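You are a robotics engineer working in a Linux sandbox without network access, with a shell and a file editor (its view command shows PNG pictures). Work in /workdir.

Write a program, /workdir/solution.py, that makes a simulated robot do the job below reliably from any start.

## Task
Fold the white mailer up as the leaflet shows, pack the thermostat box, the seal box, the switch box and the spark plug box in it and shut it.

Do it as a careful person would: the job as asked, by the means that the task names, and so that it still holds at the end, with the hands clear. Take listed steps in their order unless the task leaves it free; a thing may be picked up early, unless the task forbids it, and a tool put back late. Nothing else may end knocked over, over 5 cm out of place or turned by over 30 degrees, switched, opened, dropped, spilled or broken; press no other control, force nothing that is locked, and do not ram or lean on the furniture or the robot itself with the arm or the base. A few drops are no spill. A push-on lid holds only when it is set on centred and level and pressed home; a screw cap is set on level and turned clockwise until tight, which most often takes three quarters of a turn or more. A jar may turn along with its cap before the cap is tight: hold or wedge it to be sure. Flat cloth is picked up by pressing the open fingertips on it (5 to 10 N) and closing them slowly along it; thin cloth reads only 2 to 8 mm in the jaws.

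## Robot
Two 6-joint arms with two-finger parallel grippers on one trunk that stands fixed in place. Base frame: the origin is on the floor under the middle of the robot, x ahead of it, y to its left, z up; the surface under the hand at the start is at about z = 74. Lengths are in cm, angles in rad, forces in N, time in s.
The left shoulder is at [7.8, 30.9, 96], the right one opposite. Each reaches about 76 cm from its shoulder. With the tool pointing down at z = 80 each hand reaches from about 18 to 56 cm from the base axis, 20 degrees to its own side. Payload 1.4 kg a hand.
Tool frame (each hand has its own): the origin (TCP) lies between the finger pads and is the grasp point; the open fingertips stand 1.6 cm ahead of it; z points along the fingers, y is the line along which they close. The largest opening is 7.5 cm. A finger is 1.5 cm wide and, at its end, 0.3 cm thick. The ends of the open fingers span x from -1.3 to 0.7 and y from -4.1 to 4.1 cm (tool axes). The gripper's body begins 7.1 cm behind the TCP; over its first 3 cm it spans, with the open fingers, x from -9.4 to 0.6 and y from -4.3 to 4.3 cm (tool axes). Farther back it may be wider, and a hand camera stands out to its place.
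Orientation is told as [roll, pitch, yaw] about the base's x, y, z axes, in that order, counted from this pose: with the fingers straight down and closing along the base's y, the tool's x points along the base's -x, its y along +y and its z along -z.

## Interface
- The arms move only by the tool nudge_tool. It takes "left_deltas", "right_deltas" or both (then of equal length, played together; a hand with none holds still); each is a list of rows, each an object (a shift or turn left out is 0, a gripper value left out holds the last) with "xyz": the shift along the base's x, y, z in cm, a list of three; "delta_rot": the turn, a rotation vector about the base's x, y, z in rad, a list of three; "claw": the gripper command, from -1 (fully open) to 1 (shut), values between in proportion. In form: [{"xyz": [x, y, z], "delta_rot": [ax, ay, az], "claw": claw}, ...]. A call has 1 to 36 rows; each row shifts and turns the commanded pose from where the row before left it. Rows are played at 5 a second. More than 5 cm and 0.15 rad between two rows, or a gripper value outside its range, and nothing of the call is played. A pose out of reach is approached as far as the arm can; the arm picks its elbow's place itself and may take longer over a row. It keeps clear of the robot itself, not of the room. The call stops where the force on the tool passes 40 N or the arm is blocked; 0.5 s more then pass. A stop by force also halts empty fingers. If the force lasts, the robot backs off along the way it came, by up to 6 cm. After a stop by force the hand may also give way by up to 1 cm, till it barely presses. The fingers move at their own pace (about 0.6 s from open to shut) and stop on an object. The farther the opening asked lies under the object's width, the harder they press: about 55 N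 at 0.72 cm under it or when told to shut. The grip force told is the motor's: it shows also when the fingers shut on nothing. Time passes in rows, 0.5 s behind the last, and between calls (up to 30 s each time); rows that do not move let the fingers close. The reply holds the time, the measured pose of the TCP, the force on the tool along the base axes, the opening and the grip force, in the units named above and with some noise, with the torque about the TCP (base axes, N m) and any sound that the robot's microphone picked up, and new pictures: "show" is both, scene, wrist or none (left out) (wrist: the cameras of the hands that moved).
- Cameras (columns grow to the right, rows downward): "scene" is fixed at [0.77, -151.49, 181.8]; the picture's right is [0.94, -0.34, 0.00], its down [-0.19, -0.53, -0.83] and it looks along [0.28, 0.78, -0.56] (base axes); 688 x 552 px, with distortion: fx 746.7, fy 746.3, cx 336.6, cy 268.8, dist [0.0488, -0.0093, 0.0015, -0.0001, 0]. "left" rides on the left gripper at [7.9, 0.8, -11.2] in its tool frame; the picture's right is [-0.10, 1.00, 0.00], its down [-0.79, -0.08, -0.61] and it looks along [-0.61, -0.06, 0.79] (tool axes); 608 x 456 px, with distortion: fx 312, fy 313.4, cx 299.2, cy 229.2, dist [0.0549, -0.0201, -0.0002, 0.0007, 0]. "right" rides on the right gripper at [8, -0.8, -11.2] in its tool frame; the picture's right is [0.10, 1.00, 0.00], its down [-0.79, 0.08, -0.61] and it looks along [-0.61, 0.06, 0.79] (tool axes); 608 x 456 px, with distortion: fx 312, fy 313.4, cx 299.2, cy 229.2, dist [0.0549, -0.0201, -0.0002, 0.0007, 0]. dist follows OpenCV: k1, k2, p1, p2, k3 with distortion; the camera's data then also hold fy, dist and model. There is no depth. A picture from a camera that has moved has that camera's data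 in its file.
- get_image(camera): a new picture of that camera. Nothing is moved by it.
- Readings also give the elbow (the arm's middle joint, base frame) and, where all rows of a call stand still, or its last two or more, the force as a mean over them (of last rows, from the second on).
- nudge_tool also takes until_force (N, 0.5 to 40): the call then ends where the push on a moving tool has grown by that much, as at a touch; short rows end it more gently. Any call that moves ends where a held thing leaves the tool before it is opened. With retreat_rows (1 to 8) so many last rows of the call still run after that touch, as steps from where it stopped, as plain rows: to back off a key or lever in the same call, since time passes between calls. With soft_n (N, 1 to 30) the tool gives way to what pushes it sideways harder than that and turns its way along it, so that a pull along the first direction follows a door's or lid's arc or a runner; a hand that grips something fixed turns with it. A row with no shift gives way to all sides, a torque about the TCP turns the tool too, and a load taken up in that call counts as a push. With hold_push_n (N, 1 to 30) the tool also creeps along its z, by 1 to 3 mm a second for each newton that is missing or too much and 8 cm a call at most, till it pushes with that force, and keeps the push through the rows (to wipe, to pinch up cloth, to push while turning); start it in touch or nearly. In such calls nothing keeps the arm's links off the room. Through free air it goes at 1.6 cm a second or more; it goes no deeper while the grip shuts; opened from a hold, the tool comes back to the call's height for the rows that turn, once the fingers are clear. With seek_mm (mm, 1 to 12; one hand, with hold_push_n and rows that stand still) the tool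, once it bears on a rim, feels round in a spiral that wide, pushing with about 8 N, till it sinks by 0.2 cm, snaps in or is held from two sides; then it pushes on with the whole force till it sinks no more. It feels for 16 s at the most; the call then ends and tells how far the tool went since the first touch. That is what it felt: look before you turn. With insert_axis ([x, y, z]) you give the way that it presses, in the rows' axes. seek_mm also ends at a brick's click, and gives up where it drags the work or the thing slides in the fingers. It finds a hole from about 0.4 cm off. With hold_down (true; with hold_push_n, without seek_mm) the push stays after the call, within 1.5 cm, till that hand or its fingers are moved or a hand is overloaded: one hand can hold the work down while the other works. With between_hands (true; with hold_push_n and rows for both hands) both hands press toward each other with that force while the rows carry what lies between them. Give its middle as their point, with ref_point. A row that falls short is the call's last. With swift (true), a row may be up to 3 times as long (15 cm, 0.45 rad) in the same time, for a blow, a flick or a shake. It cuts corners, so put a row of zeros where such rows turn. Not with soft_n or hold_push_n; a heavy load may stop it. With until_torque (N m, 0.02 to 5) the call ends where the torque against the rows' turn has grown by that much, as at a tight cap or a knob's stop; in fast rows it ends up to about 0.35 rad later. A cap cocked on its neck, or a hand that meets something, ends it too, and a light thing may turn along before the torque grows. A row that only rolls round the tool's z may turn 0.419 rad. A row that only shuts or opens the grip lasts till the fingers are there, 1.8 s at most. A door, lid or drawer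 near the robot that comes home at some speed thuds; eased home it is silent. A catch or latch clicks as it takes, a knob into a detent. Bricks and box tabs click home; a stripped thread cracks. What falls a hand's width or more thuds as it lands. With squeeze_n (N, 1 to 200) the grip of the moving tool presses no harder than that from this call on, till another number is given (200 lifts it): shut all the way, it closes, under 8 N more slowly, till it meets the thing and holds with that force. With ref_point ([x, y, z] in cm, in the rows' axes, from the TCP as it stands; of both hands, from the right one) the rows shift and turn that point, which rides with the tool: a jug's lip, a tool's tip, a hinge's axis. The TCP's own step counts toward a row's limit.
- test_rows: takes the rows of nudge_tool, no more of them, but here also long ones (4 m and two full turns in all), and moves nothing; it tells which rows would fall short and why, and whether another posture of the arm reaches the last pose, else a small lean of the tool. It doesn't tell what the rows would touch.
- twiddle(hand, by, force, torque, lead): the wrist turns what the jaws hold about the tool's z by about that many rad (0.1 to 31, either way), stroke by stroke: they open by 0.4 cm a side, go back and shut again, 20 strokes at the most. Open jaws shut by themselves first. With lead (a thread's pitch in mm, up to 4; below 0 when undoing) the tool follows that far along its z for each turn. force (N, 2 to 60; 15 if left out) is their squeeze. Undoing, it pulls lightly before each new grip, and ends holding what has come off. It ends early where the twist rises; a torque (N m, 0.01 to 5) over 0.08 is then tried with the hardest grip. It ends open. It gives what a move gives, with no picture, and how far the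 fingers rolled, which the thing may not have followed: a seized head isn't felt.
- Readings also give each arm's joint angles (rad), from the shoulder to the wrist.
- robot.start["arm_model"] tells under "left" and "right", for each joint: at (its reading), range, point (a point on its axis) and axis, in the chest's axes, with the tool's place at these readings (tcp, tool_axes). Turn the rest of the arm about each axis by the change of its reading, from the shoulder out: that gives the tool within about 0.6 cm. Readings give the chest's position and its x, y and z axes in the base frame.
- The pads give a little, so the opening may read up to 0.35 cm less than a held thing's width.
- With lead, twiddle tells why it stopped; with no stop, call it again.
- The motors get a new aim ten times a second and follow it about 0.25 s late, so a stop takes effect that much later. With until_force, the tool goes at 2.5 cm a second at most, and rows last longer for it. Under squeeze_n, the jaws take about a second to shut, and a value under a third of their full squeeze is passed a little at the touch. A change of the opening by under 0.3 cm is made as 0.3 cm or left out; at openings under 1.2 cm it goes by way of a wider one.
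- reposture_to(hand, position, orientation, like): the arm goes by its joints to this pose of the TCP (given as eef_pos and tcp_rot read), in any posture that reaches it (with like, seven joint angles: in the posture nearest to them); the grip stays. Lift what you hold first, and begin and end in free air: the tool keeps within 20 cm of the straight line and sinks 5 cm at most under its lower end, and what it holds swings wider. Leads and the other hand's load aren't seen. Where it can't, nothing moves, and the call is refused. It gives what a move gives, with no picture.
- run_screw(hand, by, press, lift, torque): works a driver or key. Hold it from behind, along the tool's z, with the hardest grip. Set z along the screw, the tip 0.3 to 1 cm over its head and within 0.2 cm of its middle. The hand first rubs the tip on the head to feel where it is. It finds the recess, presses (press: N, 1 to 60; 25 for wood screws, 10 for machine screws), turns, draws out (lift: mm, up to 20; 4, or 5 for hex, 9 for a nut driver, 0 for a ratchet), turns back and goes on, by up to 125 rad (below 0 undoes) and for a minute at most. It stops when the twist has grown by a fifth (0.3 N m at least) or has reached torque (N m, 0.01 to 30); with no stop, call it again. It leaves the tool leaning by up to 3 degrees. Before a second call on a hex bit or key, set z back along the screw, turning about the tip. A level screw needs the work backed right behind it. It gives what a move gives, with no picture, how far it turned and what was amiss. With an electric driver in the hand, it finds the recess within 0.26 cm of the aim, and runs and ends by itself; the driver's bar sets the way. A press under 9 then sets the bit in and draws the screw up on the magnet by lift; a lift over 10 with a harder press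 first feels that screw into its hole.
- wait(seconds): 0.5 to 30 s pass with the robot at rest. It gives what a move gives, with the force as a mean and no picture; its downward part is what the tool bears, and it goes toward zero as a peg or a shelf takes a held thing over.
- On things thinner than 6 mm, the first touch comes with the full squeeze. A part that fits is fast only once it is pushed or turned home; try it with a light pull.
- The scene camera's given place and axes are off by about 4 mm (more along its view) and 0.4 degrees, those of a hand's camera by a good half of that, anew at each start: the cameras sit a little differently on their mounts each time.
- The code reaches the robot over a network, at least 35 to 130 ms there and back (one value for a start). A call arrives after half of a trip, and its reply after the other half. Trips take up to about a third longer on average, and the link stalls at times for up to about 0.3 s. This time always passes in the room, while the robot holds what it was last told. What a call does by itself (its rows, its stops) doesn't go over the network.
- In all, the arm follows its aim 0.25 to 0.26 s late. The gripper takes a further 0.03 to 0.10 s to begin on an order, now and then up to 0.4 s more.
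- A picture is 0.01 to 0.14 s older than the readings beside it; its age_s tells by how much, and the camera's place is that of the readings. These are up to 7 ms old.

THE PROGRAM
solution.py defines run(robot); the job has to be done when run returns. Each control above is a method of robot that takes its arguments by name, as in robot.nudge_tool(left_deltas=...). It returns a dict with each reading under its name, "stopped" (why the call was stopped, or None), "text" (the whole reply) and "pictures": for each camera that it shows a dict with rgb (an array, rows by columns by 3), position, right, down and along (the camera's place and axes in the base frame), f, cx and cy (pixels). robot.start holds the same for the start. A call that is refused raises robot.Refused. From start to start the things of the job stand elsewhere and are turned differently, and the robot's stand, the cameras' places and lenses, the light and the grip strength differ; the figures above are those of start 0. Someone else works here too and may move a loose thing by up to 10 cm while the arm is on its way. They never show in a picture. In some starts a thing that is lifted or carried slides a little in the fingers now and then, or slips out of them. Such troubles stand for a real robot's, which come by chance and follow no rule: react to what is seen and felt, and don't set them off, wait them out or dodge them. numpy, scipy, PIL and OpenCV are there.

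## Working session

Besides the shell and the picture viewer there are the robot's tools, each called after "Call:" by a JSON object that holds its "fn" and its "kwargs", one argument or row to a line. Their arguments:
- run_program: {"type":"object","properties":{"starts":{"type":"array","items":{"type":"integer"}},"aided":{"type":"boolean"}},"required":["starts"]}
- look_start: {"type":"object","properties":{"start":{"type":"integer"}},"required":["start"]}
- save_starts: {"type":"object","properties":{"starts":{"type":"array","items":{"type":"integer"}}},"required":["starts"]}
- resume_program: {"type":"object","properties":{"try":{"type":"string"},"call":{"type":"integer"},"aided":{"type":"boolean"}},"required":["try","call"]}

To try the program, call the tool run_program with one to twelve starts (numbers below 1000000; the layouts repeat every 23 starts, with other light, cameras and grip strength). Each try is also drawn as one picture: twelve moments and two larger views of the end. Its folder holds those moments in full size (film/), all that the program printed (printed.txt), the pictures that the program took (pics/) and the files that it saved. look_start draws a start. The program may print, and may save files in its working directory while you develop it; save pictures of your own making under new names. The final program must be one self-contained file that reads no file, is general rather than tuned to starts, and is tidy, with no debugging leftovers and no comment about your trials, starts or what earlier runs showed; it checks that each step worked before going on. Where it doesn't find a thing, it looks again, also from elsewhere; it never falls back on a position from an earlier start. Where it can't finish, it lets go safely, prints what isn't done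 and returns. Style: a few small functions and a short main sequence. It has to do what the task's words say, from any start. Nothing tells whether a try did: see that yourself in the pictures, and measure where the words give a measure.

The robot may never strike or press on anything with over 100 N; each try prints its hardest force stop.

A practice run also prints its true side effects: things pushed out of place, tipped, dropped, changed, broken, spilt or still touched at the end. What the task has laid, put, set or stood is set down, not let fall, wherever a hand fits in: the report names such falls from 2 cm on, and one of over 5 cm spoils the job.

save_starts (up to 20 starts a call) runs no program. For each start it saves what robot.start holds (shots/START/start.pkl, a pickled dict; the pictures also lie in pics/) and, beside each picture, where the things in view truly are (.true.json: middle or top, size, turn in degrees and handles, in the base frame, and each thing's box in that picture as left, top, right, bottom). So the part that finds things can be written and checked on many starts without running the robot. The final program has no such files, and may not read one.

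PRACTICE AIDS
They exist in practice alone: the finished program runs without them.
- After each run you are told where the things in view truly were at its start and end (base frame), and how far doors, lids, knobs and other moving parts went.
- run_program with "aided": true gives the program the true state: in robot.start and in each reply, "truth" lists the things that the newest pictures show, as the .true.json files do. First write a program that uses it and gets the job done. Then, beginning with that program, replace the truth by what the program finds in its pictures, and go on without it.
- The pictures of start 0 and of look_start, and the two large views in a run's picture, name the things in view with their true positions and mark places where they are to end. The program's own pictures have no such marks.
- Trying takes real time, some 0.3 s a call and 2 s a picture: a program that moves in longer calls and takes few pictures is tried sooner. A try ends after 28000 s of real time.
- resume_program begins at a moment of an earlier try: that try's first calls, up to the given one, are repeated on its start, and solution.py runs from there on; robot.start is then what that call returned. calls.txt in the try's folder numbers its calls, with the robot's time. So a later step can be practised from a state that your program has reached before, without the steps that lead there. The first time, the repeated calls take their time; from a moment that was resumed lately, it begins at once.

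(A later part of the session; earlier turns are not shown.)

```bash
cd /workdir && cat src/5_fold*
```

```text
# ---------------------------------------------------------------- folding the walls

def arms_of(bot, direction):
    """The arm on the side to which a direction points, and the other one."""
    return bot.arms if direction[1] > 0 else bot.arms[::-1]


def peel(bot, mailer, flap):
    """Raise a flat flap's edge: one pad presses behind the crease, the other draws the edge to it."""
    arm = arms_of(bot, mailer.pose[:3, 1])[0]
    y, way, length, inside = (-5.15, 1, 5.7, 1.05) if flap == 'front' else (20.91, -1, 5.19, 1.3)

    def at(slope, width, z=0, press=0, **options):
        C = mailer.pose @ frame([-3, y, 0], Rz(90 * way))
        R = Ry(slope - 2.3) @ aim(0, 0, -90 * way)
        return Step(C, V(inside, 0, THICK + z), R, V(0, 0, -press), width, way, **options)

    lift = [V(inside, 0, 0) + polar(angle, length) for angle in np.linspace(5, 45, 9)]
    lift = [(np.arctan2(z, x) / D, np.hypot(x, z)) for x, _, z in lift]
    for squeeze in (15, 12, 18, 15):
        approach(bot, mailer, arm, lambda: at(10 * way, OPEN, 6.5))
        bot.move(arm, at(0, OPEN, 2.5), at(0, OPEN, 1.5), speed=6, free=True)
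        bot.settle(arm)
        bot.move(arm, at(0, OPEN), at(0, OPEN, 0, 23, rows=3, twist=(0, -20, 0)), speed=2)
        bot.move(arm, at(0, inside + length, 0, 23, twist=(0, -20, 0), ask=0), rest=4, squeeze_n=squeeze)
        bot.move(arm, *[at(*pose, 0, 23, twist=(0, 30, 0), ask=length - 1.2) for pose in lift], speed=8, rest=0)
        held, slope = arm.opening > length - 0.8, lift[-1][0]
        bot.wait(2 if held else 0.5)
        bot.move(arm, at(slope, OPEN, 0, 23), at(slope, OPEN), at(slope, OPEN, 5), speed=8, rest=0, squeeze_n=200)
        mailer.touched(0.7)
        mailer.expect({flap: 18 if held else 6}, 6)
        if held:
            return
    raise Stuck(f'the edge of the {flap} flap does not come up')


def sweep(bot, arm, C, tool, radius, start, end, load, most):
    """Push a flap round its crease C and hold it there; the push grows while the fingertip lags."""
    goal, at, arm.load = start, start, load
    for _ in range(16):
        last, goal = goal, min(end, max(goal, at + 28))
        bot.move(arm, *[Step(C, polar(t, radius) - polar(t + 90, 0.45), tool(t),
                             along=polar(t + 90 - (last - at) / 2, 1 / radius))
                        for t in np.linspace(last, goal, 4)[1:]], speed=8, rest=0)
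        x, _, z = tf(inv(C), arm.tip(arm.q)[:3, 3])
        at = wrap(np.arctan2(z, x) / D - 90) + 90 + np.arctan2(0.45, radius) / D
        if at > end - 2.5:
            break
        normal = C[:3, :3] @ polar(at + 90, 1)
        stiffness = radius ** 2 / (normal @ arm.compliance() @ normal)
        arm.load = np.clip(arm.load + 0.7 * (goal - at) * D * stiffness, 0, most)
    bot.wait(3)


def slide_under(bot, mailer, arm, name, shift, R, edge):
    """Bring the shut fingertips along the table under a raised edge; returns the crease's frame."""
    def C():
        return mailer.crease(name) @ frame([0, shift, 0])

    approach(bot, mailer, arm, lambda: Step(C(), V(edge + 3.2, 0, 7), R, w=0))
    bot.move(arm, Step(C(), V(edge + 1.7, 0, 1), R), Step(C(), V(edge + 1.2, 0, 0.35), R), speed=8, free=True)
    bot.move(arm, Step(C(), V(edge - 1.1, 0, 0.35), R))
    return C()


def fold_back(bot, mailer):
    """Lift the lid by its tuck flap, reach under it and fold the back wall."""
    mailer.face(V(1, 0, 0))
    arm, holder = arms_of(bot, mailer.pose[:3, 1])
    flat = mailer.angle['back'] < 35
    for flap in ('front', 'tuck'):
        if flat and mailer.angle[flap] < 11:
            peel(bot, mailer, flap)

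    def hold(z, push=(0, 0, 0)):
        return Step(mailer.pose, V(0, -2.8, THICK + z), aim(80, 54, -90), push, w=0, rows=3)

    def tool(t):
        return aim(193, np.interp(t, (90, 150), (58, 42)), 90)

    go_home(bot, arm)
    approach(bot, mailer, holder, lambda: hold(7))
    bot.move(holder, hold(1), hold(0), hold(0, (0, 4, -21)), speed=5)
    C = mailer.crease('back')
    if flat:
        C = slide_under(bot, mailer, arm, 'back', 0, tool(0), 20.9)
        path = [*zip(np.linspace(5, 92, 12), np.linspace(19.8, 18.4, 12)), (75, 19), (55, 19.5), (35, 18)]
        bot.move(arm, *[Step(C, polar(*point), tool(0)) for point in path], speed=12, rest=0)
    else:
        bot.travel({arm: Step(C, V(24, 0, 7), tool(0), w=0)})
    bot.move(arm, Step(C, polar(12, 12), tool(0)), Step(C, V(4.7, 0, 0.8), tool(0)), speed=12)
    sweep(bot, arm, C, tool, 4.6, 30, 163, 14, 80)
    bot.move(arm, *[Step(C, polar(t, 5), tool(t)) for t in (150, 130, 110, 90, 65)],
             Step(C, V(14, 0, 3), tool(0)), Step(C, V(22, 0, 14), tool(0)), speed=9, rest=0)
    rise(bot, [holder], 10)
    mailer.touched()
    mailer.expect({'back': 90, 'lid': 0, 'tuck': 15, '+back ear': -28, '-back ear': -28}, 8)
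    mailer.expect({'+wing': 0, '-wing': 0}, 3)
    look(bot, mailer, 'back')
    return mailer.angle['back'] > 78


def fold_front(bot, mailer):
    """The holder comes in leaning away from the lid, and only stands up once it presses."""
    mailer.face(V(1, 0, 0))
    holder, arm = arms_of(bot, mailer.pose[:3, 1])
    if mailer.angle['front'] < 11:
        peel(bot, mailer, 'front')

    def hold(x, y, z, tilt=18, push=(0, 0, 0)):
        return Step(mailer.pose, V(x, y, z), Rx(tilt) @ aim(-5, 25, 5), push, w=0, rows=3)

    def tool(t):
        return aim(168, np.interp(t, (60, 150), (60, 55)), -90)

    approach(bot, mailer, holder, lambda: hold(-4, -3, 26, 0))
    bot.move(holder, hold(-3.5, -3, 16, 9), hold(-2.5, -1, 7), hold(-1, 1.3, 1.3), speed=12, free=True)
    bot.move(holder, hold(-1, 1.3, THICK), hold(-1, 1.3, THICK, 18, (0, 0, -14)), speed=3, rest=0)
    bot.move(holder, hold(-1, 1.3, THICK, 0, (0, -3, -16)), speed=7)
    C = slide_under(bot, mailer, arm, 'front', 1.5, tool(0), 5.7)
    sweep(bot, arm, C, tool, 4.6, 15, 150, 12, 80)
    bot.move(arm, *[Step(C, polar(t, 5), tool(t)) for t in (130, 110, 90, 65)],
             Step(C, V(9, 0, 12), tool(0)), speed=8, rest=0)
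    bot.move(holder, hold(-1, 1.3, THICK, 16, (0, 0, -12)), hold(-1, 1.3, THICK, 16), hold(-2.5, 0.5, 7, 16),
             hold(-3.5, -3, 16, 9), hold(-4, -3, 26, 0), speed=12, rest=0)
    mailer.touched()
    mailer.expect({'front': 85, '+front ear': -8, '-front ear': -8}, 8)
    look(bot, mailer, 'front')
    return 70 < mailer.angle['front'] < 110


def front_grip(pose, z=0, **options):
    return Step(pose, V(-4, -5.15, 3.1 + z), aim(0, 28), **options)


def wall_grip(pose, y=-1, z=2.2, **options):
    return Step(pose, V(8.49, y, z), Rx(30) @ aim(180, 0, -90), **options)


def take_front(bot, mailer, arm):
    """Grip the front wall, turn the tray's front to the robot and press it on the table."""
    def wall():
        return mailer.pose @ frame([0, -4.5 * np.cos(mailer.angle['front'] * D), 0])

    approach(bot, mailer, arm, lambda: front_grip(wall(), 20, w=4))
    bot.move(arm, front_grip(wall(), 5), speed=12, free=True)
    bot.move(arm, front_grip(wall()), speed=6)
    bot.grip(arm, 0, squeeze=40)
    if not 0.1 < arm.opening < 0.6:
        raise Stuck('the front wall is not in the fingers')
    start, end = planar(*mailer.place), planar(*TRAY)
    poses = [between(start, end, share) @ mailer.mirror for share in np.linspace(0, 1, 7)]
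    bot.move(arm, *[front_grip(pose, 0.3) for pose in poses], speed=12)
    bot.move(arm, front_grip(poses[-1]), front_grip(poses[-1], push=(0, 0, -16), rows=3), speed=5)
    mailer.touched(1, TRAY)
    mailer.expect({'front': 90}, 2)


def leave_front(bot, mailer, arm):
    bot.move(arm, here(arm), rest=0)
    bot.grip(arm, 3)
    bot.move(arm, front_grip(mailer.pose @ frame([-2, 0, 0]), 5),
             front_grip(mailer.pose @ frame([-10, -2, 0]), 12), speed=12, rest=0)


def take_wall(bot, mailer, arm):
    """Grip the finished wall on the -x side and press it on the table."""
    def side():
        return mailer.pose @ MIRROR

    approach(bot, mailer, arm, lambda: wall_grip(side() @ frame([5, 0, 0]), -4, 12, w=3.4))
    bot.move(arm, wall_grip(side(), -2, 7.5), wall_grip(side()), speed=8, free=True)
    bot.grip(arm, 0, squeeze=40)
    if not 0.6 < arm.opening < 1.3:
        raise Stuck('the side wall is not in the fingers')
    bot.move(arm, wall_grip(side(), push=(0, 0, -15), rows=3))
    mailer.touched(0.4)


def leave_wall(bot, pose, arm):
    bot.move(arm, here(arm), rest=0)
    bot.grip(arm, 2.6)
    bot.move(arm, wall_grip(pose, -2.5, 8), wall_grip(pose @ frame([5, 0, 0]), -5, 13), speed=10, rest=0)


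def backstop(mailer, arm, y=5.9, x=0, z=3):
    """The shut fingertips behind the back wall, coming from this arm's side."""
    side = WORLD if mailer.pose[:3, 0] @ arm.own[:3, 1] < 0 else MIRROR
    return Step(mailer.pose @ side, V(x, y, z), aim(195, 55, -90), w=0)


def brace(bot, mailer, arm, x=0, y=5.9):
    bot.travel({arm: backstop(mailer, arm, 6.8, 16, 6)})
    bot.move(arm, backstop(mailer, arm, 7, 9), backstop(mailer, arm, 7, x + 1), backstop(mailer, arm, y, x), speed=10)


def unbrace(bot, mailer, arm):
    bot.move(arm, backstop(mailer, arm, 7, 6), backstop(mailer, arm, 6.8, 15, 7), speed=10, rest=0)


def fold_in(bot, mailer, arm, flap, y, axes, start, end):
    """Fold an ear or a wing in from the +x side; axes gives the tool's in the mailer's frame."""
    def C():
        return mailer.crease(flap) @ frame([0, y, 0])

    def tool(t):
        return C()[:3, :3].T @ mailer.pose[:3, :3] @ axes(np.clip(t / 90, 0, 1))

    approach(bot, mailer, arm, lambda: Step(C(), polar(start, 4.1) + polar(start + 18, 7), tool(0), w=0))
    bot.move(arm, Step(C(), polar(start, 4.1), tool(0)), speed=8, free=True)
    sweep(bot, arm, C(), tool, 3.7, start, end, 3, 25)
    bot.move(arm, *[Step(C(), polar(t, 3.8), tool(t)) for t in (125, 100, 70)],
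             Step(C(), V(9, 0, 4.5), tool(70)), speed=9, rest=0)
    mailer.expect({flap: 87}, 6)


def fold_ears(bot, mailer, arm):
    """Fold both ears in until they are seen to stay there, then push them square."""
    def at(x, z):
        return Step(mailer.pose, V(x, 0, z), aim(180, 55), w=4)

    ears = {'+front ear': (-8.2, lambda share: aim(180, 55)),
            '+back ear': (8.2, lambda share: aim(168 - 30 * share, 55, 14 - 10 * share))}
    for _ in range(4):
        for flap, (y, axes) in ears.items():
            if mailer.angle[flap] < 55:
                fold_in(bot, mailer, arm, flap, y, axes, min(mailer.angle[flap], -5) - 24, 152)
        bot.travel({arm: at(24, 7)})
        mailer.see([bot.view(arm)], ears)
        if all(mailer.angle[flap] >= 55 for flap in ears):
            return bot.move(arm, at(14, 5), at(11.5, 2.8), at(7.6, 2.8), at(12, 3.5), speed=9, rest=0)
    raise Stuck('an ear does not stay in')


def roll(bot, mailer, arm, holder, tip):
    """Roll the +x side flap over the ears; the holder tips the tray to let a finger under it."""
    def C():
        return mailer.crease('+outer') @ frame([0, -1, 0])

    def tool(lean, tilt):
        return Rx(tilt) @ aim(180, lean, -90)

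    def at(p, lean, width, push=(0, 0, 0), tilt=30):
        return Step(C(), p, tool(lean, tilt), push, w=width, finger=1)

    low = tool(58, 12)
    approach(bot, mailer, arm, lambda: Step(C(), V(17, 0, 7), low, w=0))
    rest, tipped = here(holder), mailer.pose @ tip @ inv(mailer.pose) @ here(holder).T
    pressing = here(holder, push=(0, 0, -17), rows=3)
    bot.move(holder, rest, Step(WORLD, tipped[:3, 3], tipped[:3, :3]), speed=6)
    bot.move(arm, Step(C(), V(15, 0, 1.2), low), Step(C(), V(10.6, 0, 0.8), low), speed=7, free=True)
    bot.both({holder: [rest, pressing], arm: [Step(C(), V(10.6, 0, 2.5), low)]}, speed=5)
    bot.move(arm, *[at(polar(t, 10.4 - 2.5 * u) - polar(t + 90, 0.4), 58 - 28 * u, 3.4 * u * u, polar(t + 90, 1), 12 + 18 * u)
                    for u, t in zip(np.linspace(0, 1, 6), np.linspace(25, 92, 6))], speed=10, rest=0)
    bot.move(arm, *[at(V(0, 0, 5.81) + polar(t, 2.1) - polar(t + 90, 0.35), 43 - t / 7, 3.3, polar(t + 90, 3.5))
                    for t in (110, 130, 150, 170, 185, 195)], speed=4, rest=0)
    bot.move(arm, at(V(-2.6, 0, 4), 10, 3.3, (1, 0, -3)), at(V(-2.8, 0, 2.4), 3, 3.3, (1, 0, -1)),
             at(V(-3, 0, 1.1), 0, 3.3), speed=4, rest=0)
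    bot.move(arm, at(V(-2.3, 0, 1.1), 0, 2.5), at(V(-0.8, 0, 1.1), 0, 0.8), speed=2, rest=0, squeeze_n=35)
    bot.grip(arm, 0, squeeze=35)


def seat(bot, mailer, arm):
    """Stroke the rolled wall down in a light grip until its tab clicks."""
    for squeeze, press in ((7, 14), (7, 18), (12, 22), (7, 18), (16, 24), (12, 22)):
        bot.grip(arm, 1.5)
        bot.move(arm, wall_grip(mailer.pose, z=2.8), rest=0)
        bot.grip(arm, 0.9 - squeeze / 60, squeeze)
        bot.wait(0.5)
        bot.move(arm, wall_grip(mailer.pose, push=(0, 0, -press), rows=4))
        bot.move(arm, wall_grip(mailer.pose, z=1.8), rest=0)
        if 'click' in bot.heard:
            return True
    return False


def fold_side(bot, mailer):
    """Ears in and wall rolled on the +x side, holding the front wall or the finished side."""
    first = mailer.angle['-outer'] < 70
    holder, arm = arms_of(bot, -(planar(*TRAY) @ mailer.mirror)[:3, 0])
    (take_front if first else take_wall)(bot, mailer, holder)
    check_place(bot, mailer, arm)
    fold_ears(bot, mailer, arm)
    if first:
        brace(bot, mailer, arm, 6, 5.2)
        unbrace(bot, mailer, arm)
    bot.heard = ''
    roll(bot, mailer, arm, holder, about((-8.8, 5.15, 0), Rx(-5) @ Ry(-5)) if first else
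         about((-8.8, 0, 0), Ry(-7.5)) @ frame([0, 0, 0.3]))
    seated = seat(bot, mailer, arm)
    leave_wall(bot, mailer.pose, arm)
    if first:
        leave_front(bot, mailer, holder)
    else:
        leave_wall(bot, mailer.pose @ MIRROR, holder)
    mailer.touched()
    mailer.expect({'+outer': 89.5, '+top': 83, '+inner': 97, '+front ear': 89.5, '+back ear': 89.5,
                   'back': 89.5, 'front': 89.5}, 0.3 if seated else 4)
    look(bot, mailer, '+outer')
    return seated and mailer.angle['+outer'] > 80
```

```bash
cd /workdir && cat src/2_arms*
```

```text
# ---------------------------------------------------------------- the arms

JOINTS = [0, 1, 3, 4, 5, 6]
STIFFNESS = 100 * V(80, 80, 80, 10, 10, 10)  # N cm / rad
TIP = V(0.15, 0, 1.6)
OPEN = 7.5


def camera_frame(picture):
    axes = np.array([picture['right'], picture['down'], picture['along']]).T
    return frame(picture['position'], Rotation.from_matrix(axes).as_matrix())


class Arm:
    """Kinematics of one arm, with its errors, its softness and its friction."""

    def __init__(self, start, name):
        model = start['arm_model'][name]
        chest = frame(start['chest position'], np.array(start['chest axes']).T)
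        self.name = name
        self.own = FLOOR @ np.diag([1, 1 if name == 'right' else -1, 1, 1])  # the arm is at -y
        self.at = np.array(model['at'])[JOINTS]
        self.low, self.high = np.array(model['range'])[JOINTS].T
        self.points = tf(chest, np.array(model['point'])[JOINTS])
        self.axes = np.array(model['axis'])[JOINTS] @ chest[:3, :3].T
        self.axes /= np.linalg.norm(self.axes, axis=1)[:, None]
        tool = Rotation.from_matrix(chest[:3, :3] @ np.array(model['tool_axes']).T).as_matrix()
        self.tool = frame(tf(chest, model['tcp']), tool)
        self.mount = inv(self.tool) @ camera_frame(start['pictures'][name])
        self.errors = np.zeros((4, 6))  # joint offsets, sag, backlash, camera mount
        self.friction = np.array([[-7, -26, -15, -18, -13, -13], [5, 19, 16, 10, 12, 11]]) / 1000
        self.q = self.goal = self.ordered = self.at  # joints as read, as wanted and as commanded
        self.backlash = self.running = self.travelled = self.bias = self.wrench = np.zeros(6)
        self.command, self.claw, self.load = self.tool, -1.0, 0.0
        self.opening, self.in_step, self.table_tint = OPEN, True, None
        self.taken_at = None  # where the box in the fingers was taken

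    def chain(self, q):
        """Tool pose, and a point and the axis of each joint."""
        R, t, points, axes = np.eye(3), np.zeros(3), [], []
        for point, axis, angle in zip(self.points, self.axes, q - self.at):
            points.append(R @ point + t)
            axes.append(R @ axis)
            turn = rotation(axis * angle)
            t, R = t + R @ (point - turn @ point), R @ turn
        return frame(t, R) @ self.tool, np.array(points), np.array(axes)

    def error_terms(self, q):
        """What a unit of offset, of sag and of backlash adds to each joint angle."""
        T, P, A = self.chain(q)
        centres = np.array([(P[1] + P[2]) / 2, (P[2] + P[3]) / 2, *P[3:], tf(T, [-4, 0, -9])])
        masses = V(1.2, 0.9, 0.35, 0.4, 0.4, 0.6) * (V(2, 3, 3, 4, 5, 6) > np.arange(6)[:, None])
        levers = (masses @ centres - masses.sum(1)[:, None] * P) / 100
        torques = 9.81 * (A[:, 1] * levers[:, 0] - A[:, 0] * levers[:, 1])
        return np.array([np.ones(6), torques, self.backlash]) / 1000

    def tip(self, q):
        """True pose of the point between the fingertips."""
        return self.chain(q + (self.errors[:3] * self.error_terms(q)).sum(0))[0] @ frame(TIP)

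    def jacobian(self, q):
        T, points, axes = self.chain(q)
        return np.vstack([np.cross(axes, tf(T, TIP) - points).T, axes.T])

    def compliance(self):
        J = self.jacobian(self.q)[:3]
        return (J / STIFFNESS) @ J.T

    def ik(self, T, q, slack=0.12):
        """Joint angles near q that bring the fingertips to T, leaning by slack (rad) at most; or None."""
        weights, low, high = V(0.2, 0.2, 0.2, 1, 1, 1), self.low + 0.04, self.high - 0.04
        for _ in range(40):
            now = self.tip(q)
            error = np.r_[T[:3, 3] - now[:3, 3], rotvec(T[:3, :3] @ now[:3, :3].T)] * weights
            J, free = self.jacobian(q) * weights[:, None], np.ones(6, bool)
            for _ in range(2):
                step = np.linalg.solve((J * free).T @ (J * free) + 1e-3 * np.eye(6), (J * free).T @ error)
                free &= np.where(step > 0, q < high, q > low)
            if np.abs(step).max() < 1e-4:
                break
            q = np.clip(q + step * min(1, 0.4 / np.abs(step).max()), low, high)
        return q if np.all(V(*gap(self.tip(q), T)) < (0.3, slack)) else None

    def solve(self, T, slack=0.12):
        bearing = -self.bearing(T[:3, 3]) * D
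        for seed in [self.goal] + [V(bearing, 0.5, 1.4, 1, 1.57, roll) for roll in (0, -1.6, 1.6)]:
            q = self.ik(T, seed, slack)
            if q is not None:
                return q
        return None

    def bearing(self, p):
        return np.arctan2(p[1] - self.points[0, 1], p[0] - self.points[0, 0]) / D

    def read(self, reply):
        q = np.array(reply[self.name + '_joint angles'])[JOINTS]
        self.backlash = np.clip(self.backlash + (q - self.q) / 0.004, -1, 1)
        self.q, self.opening = q, reply[self.name + '_opening']

    def order(self, q, wrench):
        """The command that holds the soft joints at q against their friction and a load."""
        back, forth = self.friction
        lag = (forth + back + self.running * (forth - back)) / 2
        spring = self.jacobian(q).T @ wrench / STIFFNESS
        return np.clip(q + lag + spring + self.bias, self.low + 0.005, self.high - 0.005)

    def learn_friction(self):
        for j in np.flatnonzero((np.abs(self.travelled) > 0.004) & (np.abs(self.running) == 1)):
            way = int(self.running[j] > 0), j
            self.friction[way] += 0.6 * np.clip(self.ordered[j] - self.q[j] - self.friction[way], -0.01, 0.01)


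def claw(width):
    return float(np.clip(1 - 2 * width / OPEN, -1, 1))


class Step:
    """A pose of the fingertips and what they press with, in a frame that may be mirrored.

    finger (1 or -1) puts that one pad at p; ask is an opening to order in place of w;
    along is the direction in which the arm's own, adapted load acts.
    """

    def __init__(self, base, p, R, push=(0, 0, 0), w=None, finger=0, ask=None, rows=1,
                 twist=(0, 0, 0), along=(0, 0, 0)):
        hand, axes = handedness(base), base[:3, :3]
        pad = R @ V(0, finger * (w or 0) / 2, 0)
        self.T = base @ frame(p - pad, R) @ np.diag([1, hand, 1, 1])
        self.wrench = np.r_[axes @ push, hand * axes @ (np.cross(pad, push) + twist)]
        self.w, self.rows, self.along = w if ask is None else ask, rows, axes @ along


def lifted(step, dz):
    return Step(WORLD, step.T[:3, 3] + V(0, 0, dz), step.T[:3, :3], w=step.w)


def here(arm, **options):
    T = arm.tip(arm.goal)
    return Step(WORLD, T[:3, 3], T[:3, :3], **options)


class Bot:
    """Plays fingertip paths on the two arms."""

    def __init__(self, robot):
        self.robot = robot
        self.left, self.right = self.arms = [Arm(robot.start, name) for name in ('left', 'right')]
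        self.heard, self.retrying = '', False
        self.take(robot.start)

    def other(self, arm):
        return self.left if arm is self.right else self.right

    def take(self, reply):
        self.reply = reply
        self.heard += ' '.join(re.findall(r'heard:.*', reply['text']))
        for arm in self.arms:
            arm.read(reply)

    def travel(self, goals, speed=18):
        """Go through free air by the joints."""
        plans = {}
        for arm, step in goals.items():
            q = arm.solve(step.T)
            if q is None:
                raise Stuck('a pose is out of reach')
            self.regain(arm)
            rows = max(gap(arm.tip(arm.goal), step.T)[0] / speed / 0.2, np.abs(q - arm.goal).max() / 0.12)
            end = np.r_[q, step.wrench, arm.claw if step.w is None else claw(step.w)]
            plans[arm] = np.linspace(np.r_[arm.goal, arm.wrench, arm.claw], end, int(rows) + 3)
        self.play(plans)

    def regain(self, arm):
        """A stop leaves the commanded pose only roughly known: set it anew."""
        with suppress(self.robot.Refused):
            if not arm.in_step:
                self.take(self.robot.reposture_to(
                    hand=arm.name, position=list(arm.command[:3, 3]), like=self.reply[arm.name + '_joint angles'],
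                    orientation=list(Rotation.from_matrix(arm.command[:3, :3] @ DOWN).as_euler('xyz'))))
                arm.in_step = True

    def plan(self, arm, steps, speed):
        """Rows of joint angles, wrench and claw along straight lines."""
        T, q = arm.tip(arm.goal), arm.goal
        rows = [np.r_[q, arm.wrench, arm.claw]]
        for step in steps:
            distance, angle = gap(T, step.T)
            count = max(step.rows, int(np.ceil(max(distance, angle * 22) / (speed * 0.2))))
            first = rows[-1][6:]
            last = np.r_[step.wrench + np.r_[arm.load * step.along, 0, 0, 0],
                         first[-1] if step.w is None else claw(step.w)]
            for share in np.arange(1, count + 1) / count:
                q = arm.ik(between(T, step.T, share), q)
                if q is None:
                    raise Stuck('a pose is out of reach')
                rows.append(np.r_[q, first + (last - first) * share])
            T = step.T
        return np.array(rows)

    def both(self, moves, speed=3, **options):
        self.play({arm: self.plan(arm, steps, speed) for arm, steps in moves.items()}, **options)

    def move(self, arm, *steps, free=False, **options):
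        """free tells that nothing is touched, so what the arm lags is friction."""
        self.both({arm: steps}, **options)
        if free:
            arm.learn_friction()

    def firmly(self, moves, most=10, **options):
        """Move, and make up for what the arms gave way with up to so many newtons."""
        self.both(moves, **options)
        for arm in moves:
            error = arm.goal - arm.q
            arm.running = np.where(np.abs(error) > 0.003, np.sign(error), arm.running)
            bias = arm.bias + 0.7 * error
            force = np.linalg.solve(arm.compliance(), arm.jacobian(arm.q)[:3] @ bias)
            arm.bias = bias * most / max(most, np.linalg.norm(force))

    def play(self, plans, rest=1, **options):
        count = max(len(plan) for plan in plans.values())
        orders = {}
        for arm, plan in plans.items():
            times = np.linspace(0, len(plan) - 1, count)
            plan = np.stack([np.interp(times, np.arange(len(plan)), column) for column in plan.T], 1)
            Q, rows = plan[:, :6], []
            for k in range(1, count):
                change = np.clip((Q[min(k + 1, count - 1)] - Q[k - 1]) / 0.0015, -1, 1)
                arm.running = np.clip(arm.running + change, -1, 1)
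                rows.append((arm.order(Q[k], plan[k, 6:12]), plan[k, 12]))
            orders[arm] = rows + rows[-1:] * rest
            arm.goal, arm.travelled, arm.wrench = Q[-1], Q[-1] - Q[max(0, count - 5)], plan[-1, 6:12]
            arm.ordered, arm.claw = rows[-1]
        self.send(orders, **options)

    def send(self, orders, **options):
        """Turn joint commands into calls of at most 36 rows."""
        done, count = 0, len(next(iter(orders.values())))
        while done < count:
            rows, sources = {arm: [] for arm in orders}, []
            while done < count:
                poses = {arm: arm.chain(order[done][0])[0] for arm, order in orders.items()}
                parts = 1 + int(max(np.max(V(*gap(arm.command, T)) / V(4.8, 0.145)) for arm, T in poses.items()))
                if len(sources) + parts > 36:
                    break
                for arm, T in poses.items():
                    rows[arm] += parts * [{
                        'xyz': list((T - arm.command)[:3, 3] / parts), 'claw': float(orders[arm][done][1]),
                        'delta_rot': list(rotvec(T[:3, :3] @ arm.command[:3, :3].T) / parts)}]
                    arm.command = T
                sources += parts * [done]
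                done += 1
            self.take(self.robot.nudge_tool(**{arm.name + '_deltas': rows[arm] for arm in rows}, **options))
            if self.reply['stopped'] or 'out of reach' in self.reply['text']:
                done = sources[self.stopped_row() - 1]
                for arm in self.arms:
                    orders.setdefault(arm, count * [(arm.ordered, arm.claw)])

    def stopped_row(self):
        """Take over the poses after a stop; only card slipping off the fingers is harmless."""
        why = self.reply['stopped'] or 'the arm fell short'
        for arm in self.arms:
            turn = Rotation.from_euler('xyz', self.reply[arm.name + '_tcp_rot']).as_matrix()
            arm.command, arm.in_step = frame(self.reply[arm.name + '_eef_pos'], turn @ DOWN), False
        slipped = 'left the tool' in why
        if slipped and not any(arm.taken_at for arm in self.arms):
            return int(re.search(r'row (\d+)', why).group(1))
        for arm in self.arms:
            arm.taken_at = None if slipped else arm.taken_at
            arm.goal = arm.ordered = arm.q
            arm.wrench = arm.bias = np.zeros(6)
        raise Stuck(why)

    def settle(self, arm):
        """Nudge the joints that friction has left short of their goal."""
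        for _ in range(4):
            error = arm.goal - arm.q
            short = np.abs(error) > V(1.5, 1.5, 2.5, 5, 5, 10) / 1000
            if not short.any():
                return
            arm.running = np.where(short, np.sign(error), 0)
            arm.ordered = arm.order(np.where(short, arm.goal, arm.q), arm.wrench)
            self.send({arm: 3 * [(arm.ordered, arm.claw)]})
            for j in np.flatnonzero(short):
                arm.friction[int(error[j] > 0), j] += 0.7 * np.clip(arm.goal[j] - arm.q[j], -0.01, 0.01)

    def grip(self, arm, width, squeeze=200):
        arm.claw = claw(width)
        self.send({arm: 2 * [(arm.ordered, arm.claw)]}, squeeze_n=squeeze)

    def wait(self, seconds):
        self.take(self.robot.wait(seconds=seconds))

    def view(self, arm):
        return View(arm, self.robot.get_image(camera=arm.name)['pictures'][arm.name])
```

```bash
cd /workdir && cat src/3_see*
```

```text
# ---------------------------------------------------------------- seeing

def turning(axis, point):
    """How a unit turn moves [x, y, z, 1]."""
    K = np.cross(np.eye(3), axis)
    return np.c_[K, -K @ point]


def sliding(axis):
    return np.c_[np.zeros((3, 3)), axis]


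def grown(mask):
    return cv2.dilate(np.uint8(mask), np.ones((7, 7))) > 0


def rim(faces, eye, spacing):
    """Points on the silhouette of convex faces, the outward normals there and each one's face."""
    points, normals, owners, cones = [], [], [], []
    for k, face in enumerate(faces):
        ends = np.roll(face, -1, 0)
        inward = np.cross(face - eye, ends - eye)
        inward *= np.sign(inward[0] @ (face.mean(0) - eye)) / np.linalg.norm(inward, axis=1)[:, None]
        counts = np.rint(np.linalg.norm(ends - face, axis=1) / spacing).astype(int)
        shares = np.concatenate([(np.arange(n) + 0.5) / max(n, 1) for n in counts])[:, None]
        points.append(np.repeat(face, counts, 0) + shares * np.repeat(ends - face, counts, 0))
        normals.append(-np.repeat(inward, counts, 0))
        owners.append(np.full(len(shares), k))
        cones.append(inward)
    points, normals, owners = map(np.concatenate, (points, normals, owners))

    def covered(P):
        return np.any([((P - eye) @ cone.T > 0).all(1) for cone in cones], 0)

    keep = covered(points - 0.25 * normals) & ~covered(points + 0.25 * normals)
    return points[keep], normals[keep], owners[keep]


class View:
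    """A hand camera's picture as two tints, counted from the table's, with the hands blanked out."""

    def __init__(self, arm, picture):
        self.arm, self.q, self.terms = arm, arm.q, arm.error_terms(arm.q)
        self.f = picture['f']
        self.lens = V(picture['f'], picture['fy']), V(picture['cx'], picture['cy']), picture['dist']
        rgb = cv2.GaussianBlur(np.asarray(picture['rgb'], np.float32), (0, 0), 0.8)
        r, g, b = rgb.transpose(2, 0, 1)
        blue, green, light = (b - r) / (b + r + 10), (2 * g - r - b) / (2 * g + r + b + 20), rgb.max(2)
        height, width = self.shape = light.shape
        gripper = np.percentile(light[-height // 15:, width // 3:-width // 3], 95)
        usual = np.median(light[:height // 2])
        dark = (light < min(1.3 * gripper, 0.6 * usual)) & (blue < 0.15) & (abs(green) < 0.09)
        self.locate(arm.errors)
        if arm.table_tint is None:
            table = self.table(35, 65, 50) & ~grown(dark)
            table &= blue < np.percentile(blue[table], 15) + 0.03
            arm.table_tint = np.median(blue[table]), np.median(green[table])
        blue, self.green = blue - arm.table_tint[0], green - arm.table_tint[1]
        shadow = (cv2.blur(blue, (5, 5)) < 0.05) & (light > 0.27 * usual)
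        hidden = grown(cv2.morphologyEx(np.uint8(dark & ~shadow), cv2.MORPH_OPEN, np.ones((5, 5))))
        stuff = np.clip((np.hypot(blue - 0.01, 1.3 * self.green) - 0.03) / 0.09, 0, 1)
        self.stuff = np.where(hidden, np.nan, cv2.morphologyEx(stuff, cv2.MORPH_CLOSE, np.ones((3, 3))))
        self.blue = np.where(hidden, np.nan, blue)
        printed = grown((self.blue > 0.33) | (abs(self.green) > 0.08))
        self.card = np.where(printed, np.nan, np.clip((self.blue - 0.01) / 0.11, -0.1, 1.2))

    def locate(self, errors, wobble=np.zeros(6)):
        """Place the camera; returns how each error would move what it sees."""
        T, points, axes = self.arm.chain(self.q + (errors[:3] * self.terms).sum(0))
        shift = (errors[3] + wobble) * V(0.1, 0.1, 0.1, 0.001, 0.001, 0.001)
        self.pose = T @ self.arm.mount @ frame(shift[:3], rotation(shift[3:]))
        self.eye = self.pose[:3, 3]
        joints = np.array([turning(axis, point) for axis, point in zip(axes, points)])
        mount = [0.1 * sliding(axis) for axis in self.pose[:3, :3].T]
        mount += [0.001 * turning(axis, self.eye) for axis in self.pose[:3, :3].T]
        return -np.concatenate([*(self.terms[:, :, None, None] * joints), mount])

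    def pixels(self, points):
        focal, centre, (k1, k2, p1, p2, _) = self.lens
        P = tf(inv(self.pose), points)
        x, y = np.moveaxis(np.clip(P[..., :2] / np.maximum(P[..., 2:], 1e-3), -1.5, 1.5), -1, 0)
        rr = x * x + y * y
        gain = 1 + k1 * rr + k2 * rr * rr
        u = centre[0] + focal[0] * (x * gain + 2 * p1 * x * y + p2 * (rr + 2 * x * x))
        v = centre[1] + focal[1] * (y * gain + 2 * p2 * x * y + p1 * (rr + 2 * y * y))
        return np.stack([u, v], -1).astype(np.float32)

    def sample(self, image, points):
        """The image's values at an array of rows of points; nan where they are not seen."""
        return cv2.remap(image, self.pixels(points), None, cv2.INTER_LINEAR,
                         borderMode=cv2.BORDER_CONSTANT, borderValue=np.nan)

    def cover(self, faces):
        mask = np.zeros(self.shape, np.uint8)
        for face in faces:
            cv2.fillConvexPoly(mask, np.rint(self.pixels(face)).astype(np.int32), 1)
        return mask > 0

    def table(self, near, far, side):
        return self.cover([V([x, y, TABLE], [x + 10, y, TABLE], [x + 10, y + 20, TABLE], [x, y + 20, TABLE])
                           for x in range(near, far, 10) for y in range(-side, side, 20)])

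    def agreement(self, faces):
        """How much more card than table these faces cover, in square cm at 40 cm."""
        card = self.card[self.cover(faces) & self.table(20, 80, 70)]
        return np.nansum(np.clip(2 * card - 1, -1, 1)) * (40 / self.f) ** 2

    def ground(self, pixel, height):
        """The point at a height over the table that a pixel shows."""
        focal, centre, distortion = self.lens
        x, y = cv2.undistortPoints(((pixel - centre) / focal)[None], np.eye(3), V(*distortion)).ravel()
        ray = self.pose[:3, :3] @ V(x, y, 1)
        return self.eye + ray * (TABLE + height - self.eye[2]) / min(ray[2], -1e-3)

    def outline(self, faces, spacing):
        """The part of a silhouette that stands against the table or the floor."""
        points, normals, owners = rim(faces, self.eye, spacing)
        rays = points - self.eye
        behind = self.eye + rays * (TABLE - self.eye[2]) / np.minimum(rays[:, 2:], -1e-3)
        keep = (behind[:, 0] < 80) & (np.abs(behind[:, 1]) < 70)
        return points[keep], normals[keep], owners[keep]

    def search(self, image, shape, place, reach, step, turns, spacing):
        """The score and the place (x, y, yaw) at which a shape's outline best parts the image."""
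        line = np.arange(-round(reach / step), round(reach / step) + 1) * step
        shifts = np.array([(x, y, 0) for x in line for y in line])
        best = 0.0, place
        for turn in turns:
            points, normals, _ = self.outline(shape(place + V(0, 0, turn), self.eye), spacing)
            if len(points):
                points, across = points + shifts[:, None], max(0.8 * step, 0.2) * normals
                contrast = self.sample(image, points - across) - self.sample(image, points + across)
                scores = np.nansum(contrast, 1) / (0.5 * np.isfinite(contrast).sum(1) + 0.5 * len(normals))
                scores *= 1 - 0.05 * np.linalg.norm(shifts, axis=1) / reach - 0.02 * abs(turn) / max(turns)
                k = scores.argmax()
                if scores[k] > best[0]:
                    best = scores[k], place + shifts[k] + V(0, 0, turn)
        return best

    def edges(self, points, across, reach):
        """How many steps along across the card ends, whether it does, and whether that is in view."""
        steps = np.arange(-int(reach.max()) - 3, int(reach.max()) + 4)
        card = self.sample(self.card, points[:, None] + steps[:, None] * across[:, None])
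        drop, steps = card[:, :-4] - card[:, 4:], steps[2:-2]
        seen = np.isfinite(drop[:, len(steps) // 2])
        drop, far = np.nan_to_num(drop), np.abs(steps) / reach[:, None]
        k = np.clip((drop * (1 - 0.4 * far ** 2) * (far <= 1)).argmax(1), 1, len(steps) - 2)
        before, peak, after = (drop[np.arange(len(k)), k + i] for i in (-1, 0, 1))
        fine = np.clip(0.5 * (after - before) / np.maximum(2 * peak - before - after, 1e-3), -1, 1)
        return steps[k] + fine, seen & (peak > 0.2) & (np.minimum(before, after) > 0), seen


class Mailer:
    """The mailer's place and crease angles, estimated together with the errors of both arms.

    The frame is mirrored as needed, so that the side being worked on is the +x side.
    """

    ERRORS = np.r_[np.zeros(6), 0, 0.7, 0.9, 4, 1.5, 0, np.full(6, -1.3), np.zeros(6)]
    SPREAD = np.r_[15, 15, 15, 20, 20, 40, 0.01, 0.6, 0.7, 3, 2, 2, np.full(6, 1.2), 2, 2, 2, 4, 4, 4]
    WOBBLE = V(0.5, 0.5, 0.5, 1.5, 1.5, 1.5)
    PLACE, ANGLES = slice(48, 51), slice(51, -6)

    def __init__(self, arms):
        self.arms, self.mirror = arms, WORLD
        self.angle, self.doubt = dict.fromkeys(FLAPS, 0.0), dict.fromkeys(FLAPS, 0.2)
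        self.cov = np.diag(np.r_[self.SPREAD, self.SPREAD, 100, 100, 100] ** 2)
        self.adopt(np.r_[self.ERRORS, self.ERRORS, 45, 0, 0])

    def adopt(self, state):
        self.state = state[:51]
        for arm, errors in zip(self.arms, state[:48].reshape(2, 4, 6)):
            arm.errors = errors

    @property
    def place(self):
        return self.state[self.PLACE]

    @property
    def pose(self):
        return planar(*self.place) @ self.mirror

    def crease(self, name):
        return self.pose @ crease(name, folded(self.angle))

    def face(self, direction):
        """Let the frame's +x point this way."""
        if self.pose[:3, 0] @ direction < 0:
            self.mirror, swap = self.mirror @ MIRROR, str.maketrans('+-', '-+')
            self.angle, self.doubt = ({name: table[name.translate(swap)] for name in FLAPS}
                                      for table in (self.angle, self.doubt))

    def expect(self, angles, doubt=5):
        self.angle.update(angles)
        self.doubt.update(dict.fromkeys(angles, doubt))

    def touched(self, shift=0.5, place=None):
        """Allow for a push by so many cm, or towards a new place."""
        self.cov[self.PLACE, self.PLACE] += np.diag(V(shift, shift, 5 * shift) ** 2)
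        if place is not None:
            self.state[self.PLACE] = place

    def faces(self, place, eye, angles=None):
        """Of each panel, the side that is turned to the eye."""
        pose, faces = planar(*place) @ self.mirror, []
        for name, T in folded(angles or self.angle).items():
            z = THICK * (tf(inv(pose @ T), eye)[2] > THICK / 2)
            faces.append(tf(pose @ T, [(x, y, z) for x, y in PANELS[name][3]]))
        return faces

    def motions(self, view, state):
        """Place the camera; returns how each unknown would move the panels in its view."""
        index = self.arms.index(view.arm)
        camera = view.locate(state[:48].reshape(2, 4, 6)[index], state[-6:])
        pose = planar(*state[self.PLACE]) @ self.mirror
        places = folded(dict(zip(FLAPS, state[self.ANGLES])))
        creases = [pose @ crease(name, places) for name in FLAPS]
        return np.concatenate([
            camera * (index == 0), camera * (index == 1),
            [sliding(V(1, 0, 0)), sliding(V(0, 1, 0)), turning(V(0, 0, D), pose[:3, 3])],
            [turning(np.cross(C[:3, 0], C[:3, 2]) * D, C[:3, 3]) for C in creases], camera[-6:]])

    def fit(self, view, place, cov):
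        """Fit the outline, from this place on: the share of it that is found, the state and its covariance."""
        doubts = V(*(self.doubt[name] for name in FLAPS))
        prior = np.r_[self.state, [self.angle[name] for name in FLAPS], np.zeros(6)]
        known = np.linalg.inv(block_diag(cov, np.diag(np.r_[doubts, self.WOBBLE] ** 2)))
        moves = np.array([[panel in carried_by(name) for name in FLAPS] for panel in PANELS])
        state = prior.copy()
        state[self.PLACE] = place
        for radius in (14, 12, 10, 8, 6, 5, 4, 3, 3, 3):
            motions = self.motions(view, state)
            faces = self.faces(state[self.PLACE], view.eye, dict(zip(FLAPS, state[self.ANGLES])))
            points, normals, owners = view.outline(faces, 0.4)
            if len(points) < 40:
                return 0, None, None
            unit = np.maximum(np.linalg.norm(points - view.eye, axis=1) / view.f, 0.07)[:, None]
            J = np.einsum('ni,kij,nj->nk', normals / unit, motions, np.c_[points, np.ones(len(points))])
            J[:, self.ANGLES] *= moves[owners]
            loose = np.linalg.norm(J[:, self.ANGLES] * doubts, axis=1)
            reach = np.minimum(radius + loose * (radius - 3) / 6, 40)
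            offsets, found, seen = view.edges(points, normals * unit, reach)
            weighted = J.T * (found / (1 + (3 * offsets / reach) ** 2) / 2 ** 2)
            information = known + weighted @ J
            state = state + np.linalg.solve(information, weighted @ offsets - known @ (state - prior))
        share = (found & (np.abs(offsets) < 2)).sum() / (seen.sum() + 20)
        return share, state, np.linalg.inv(information)

    def update(self, view):
        """Correct the estimate by a view; looks farther round if the mailer is not where it was."""
        share, state, cov = self.fit(view, self.place, self.cov)
        if share < 0.6:
            view.locate(view.arm.errors)
            lost = self.cov[48, 48] > 20 ** 2
            reach, turns = (26, range(-180, 181, 10)) if lost else (12, range(-30, 31, 6))
            place = view.search(view.card, self.faces, self.place, reach, 2, turns, 1.2)[1]
            place = view.search(view.card, self.faces, place, 2, 0.7, range(-8, 9, 2), 1.0)[1]
            here, there = (view.agreement(self.faces(p, view.eye)) for p in (self.place, place))
            far = self.fit(view, place, self.cov + np.diag(np.r_[np.zeros(48), 1e3, 1e3, 1e5]))
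            if far[0] > max(share + 0.12, 0.5) and there > here:
                share, state, cov = far
        if share < 0.4:
            return False
        self.adopt(state)
        self.cov = cov[:51, :51]
        self.angle = dict(zip(FLAPS, state[self.ANGLES]))
        return True

    def missing(self, view):
        """Whether the view shows bare table where the mailer should be."""
        view.locate(view.arm.errors)
        card = view.card[view.cover(self.faces(self.place, view.eye)) & view.table(20, 80, 70)]
        return np.sum(card < 0.12) > 0.12 * np.isfinite(card).sum()

    def judge(self, views, flap):
        """Give up the expected angle of a flap if another one explains both the areas and the edges better."""
        def area(angle):
            return sum(view.agreement(self.faces(self.place, view.eye, self.angle | {flap: angle})) for view in views)

        def edges(angle):
            self.angle[flap] = angle
            return sum(self.fit(view, self.place, self.cov)[0] for view in views)

        expected = self.angle[flap]
        least = area(expected) + 6
        best = self.angle[flap] = max([expected, *(a for a in range(-70, 121, 10) if area(a) > least)], key=edges)
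        if best != expected:
            self.expect({flap: best}, 8)
        return best != expected

    def see(self, views, flaps=()):
        found = any([self.update(view) for view in views])
        if any([self.judge(views, flap) for flap in flaps]):
            found = any([self.update(view) for view in views])
        return found


class Box:
    """One of the things to pack: length, width and height, its tint, and its place (x, y, yaw)."""

    def __init__(self, name, size, tinted, spot, lean=38):
        self.name, self.size, self.tinted, self.spot, self.lean = name, V(*size), tinted, spot, lean
        self.radius, self.place = np.hypot(*size[:2]) / 2, V(0, 0, 0)
        self.period = 90 if size[0] - size[1] < 0.5 else 180  # the turn after which it looks the same

    def faces(self, place, eye=None):
        corners = [(x, y, z) for x in (-0.5, 0.5) for y in (-0.5, 0.5) for z in (0, 1)]
        corners = tf(planar(*place), corners * self.size)
        sides = (0, 1, 3, 2), (4, 5, 7, 6), (0, 1, 5, 4), (2, 3, 7, 6), (1, 3, 7, 5)
        return [corners[list(side)] for side in sides]

    def patches(self, view, height):
        """Middles of the patches of this box's tint, at a height over the table."""
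        mask = cv2.morphologyEx(self.tinted(view.blue, view.green).astype(np.uint8), cv2.MORPH_CLOSE, np.ones((9, 9)))
        _, _, stats, middles = cv2.connectedComponentsWithStats(mask)
        return [view.ground(middle, height) for middle, area in zip(middles[1:], stats[1:, 4]) if area > 60]

    def find(self, views, least=0.56):
        """Take the place on the table where the box's outline fits best, if it fits anywhere."""
        best = least, None
        for view in views:
            view.locate(view.arm.errors)
            for x, y, _ in self.patches(view, 0.7 * self.size[2]):
                if 15 < x < 76 and abs(y) < 62:
                    _, place = view.search(view.stuff, self.faces, V(x, y, 0), 2.5, 0.5, range(-90, 91, 10), 0.6)
                    found = view.search(view.stuff, self.faces, place, 0.6, 0.12, range(-8, 9, 2), 0.3)
                    best = max(best, found, key=lambda pair: pair[0])
        if best[1] is None:
            return False
        self.place = best[1] + V(0, 0, self.period * round((self.place[2] - best[1][2]) / self.period))
        return True
```

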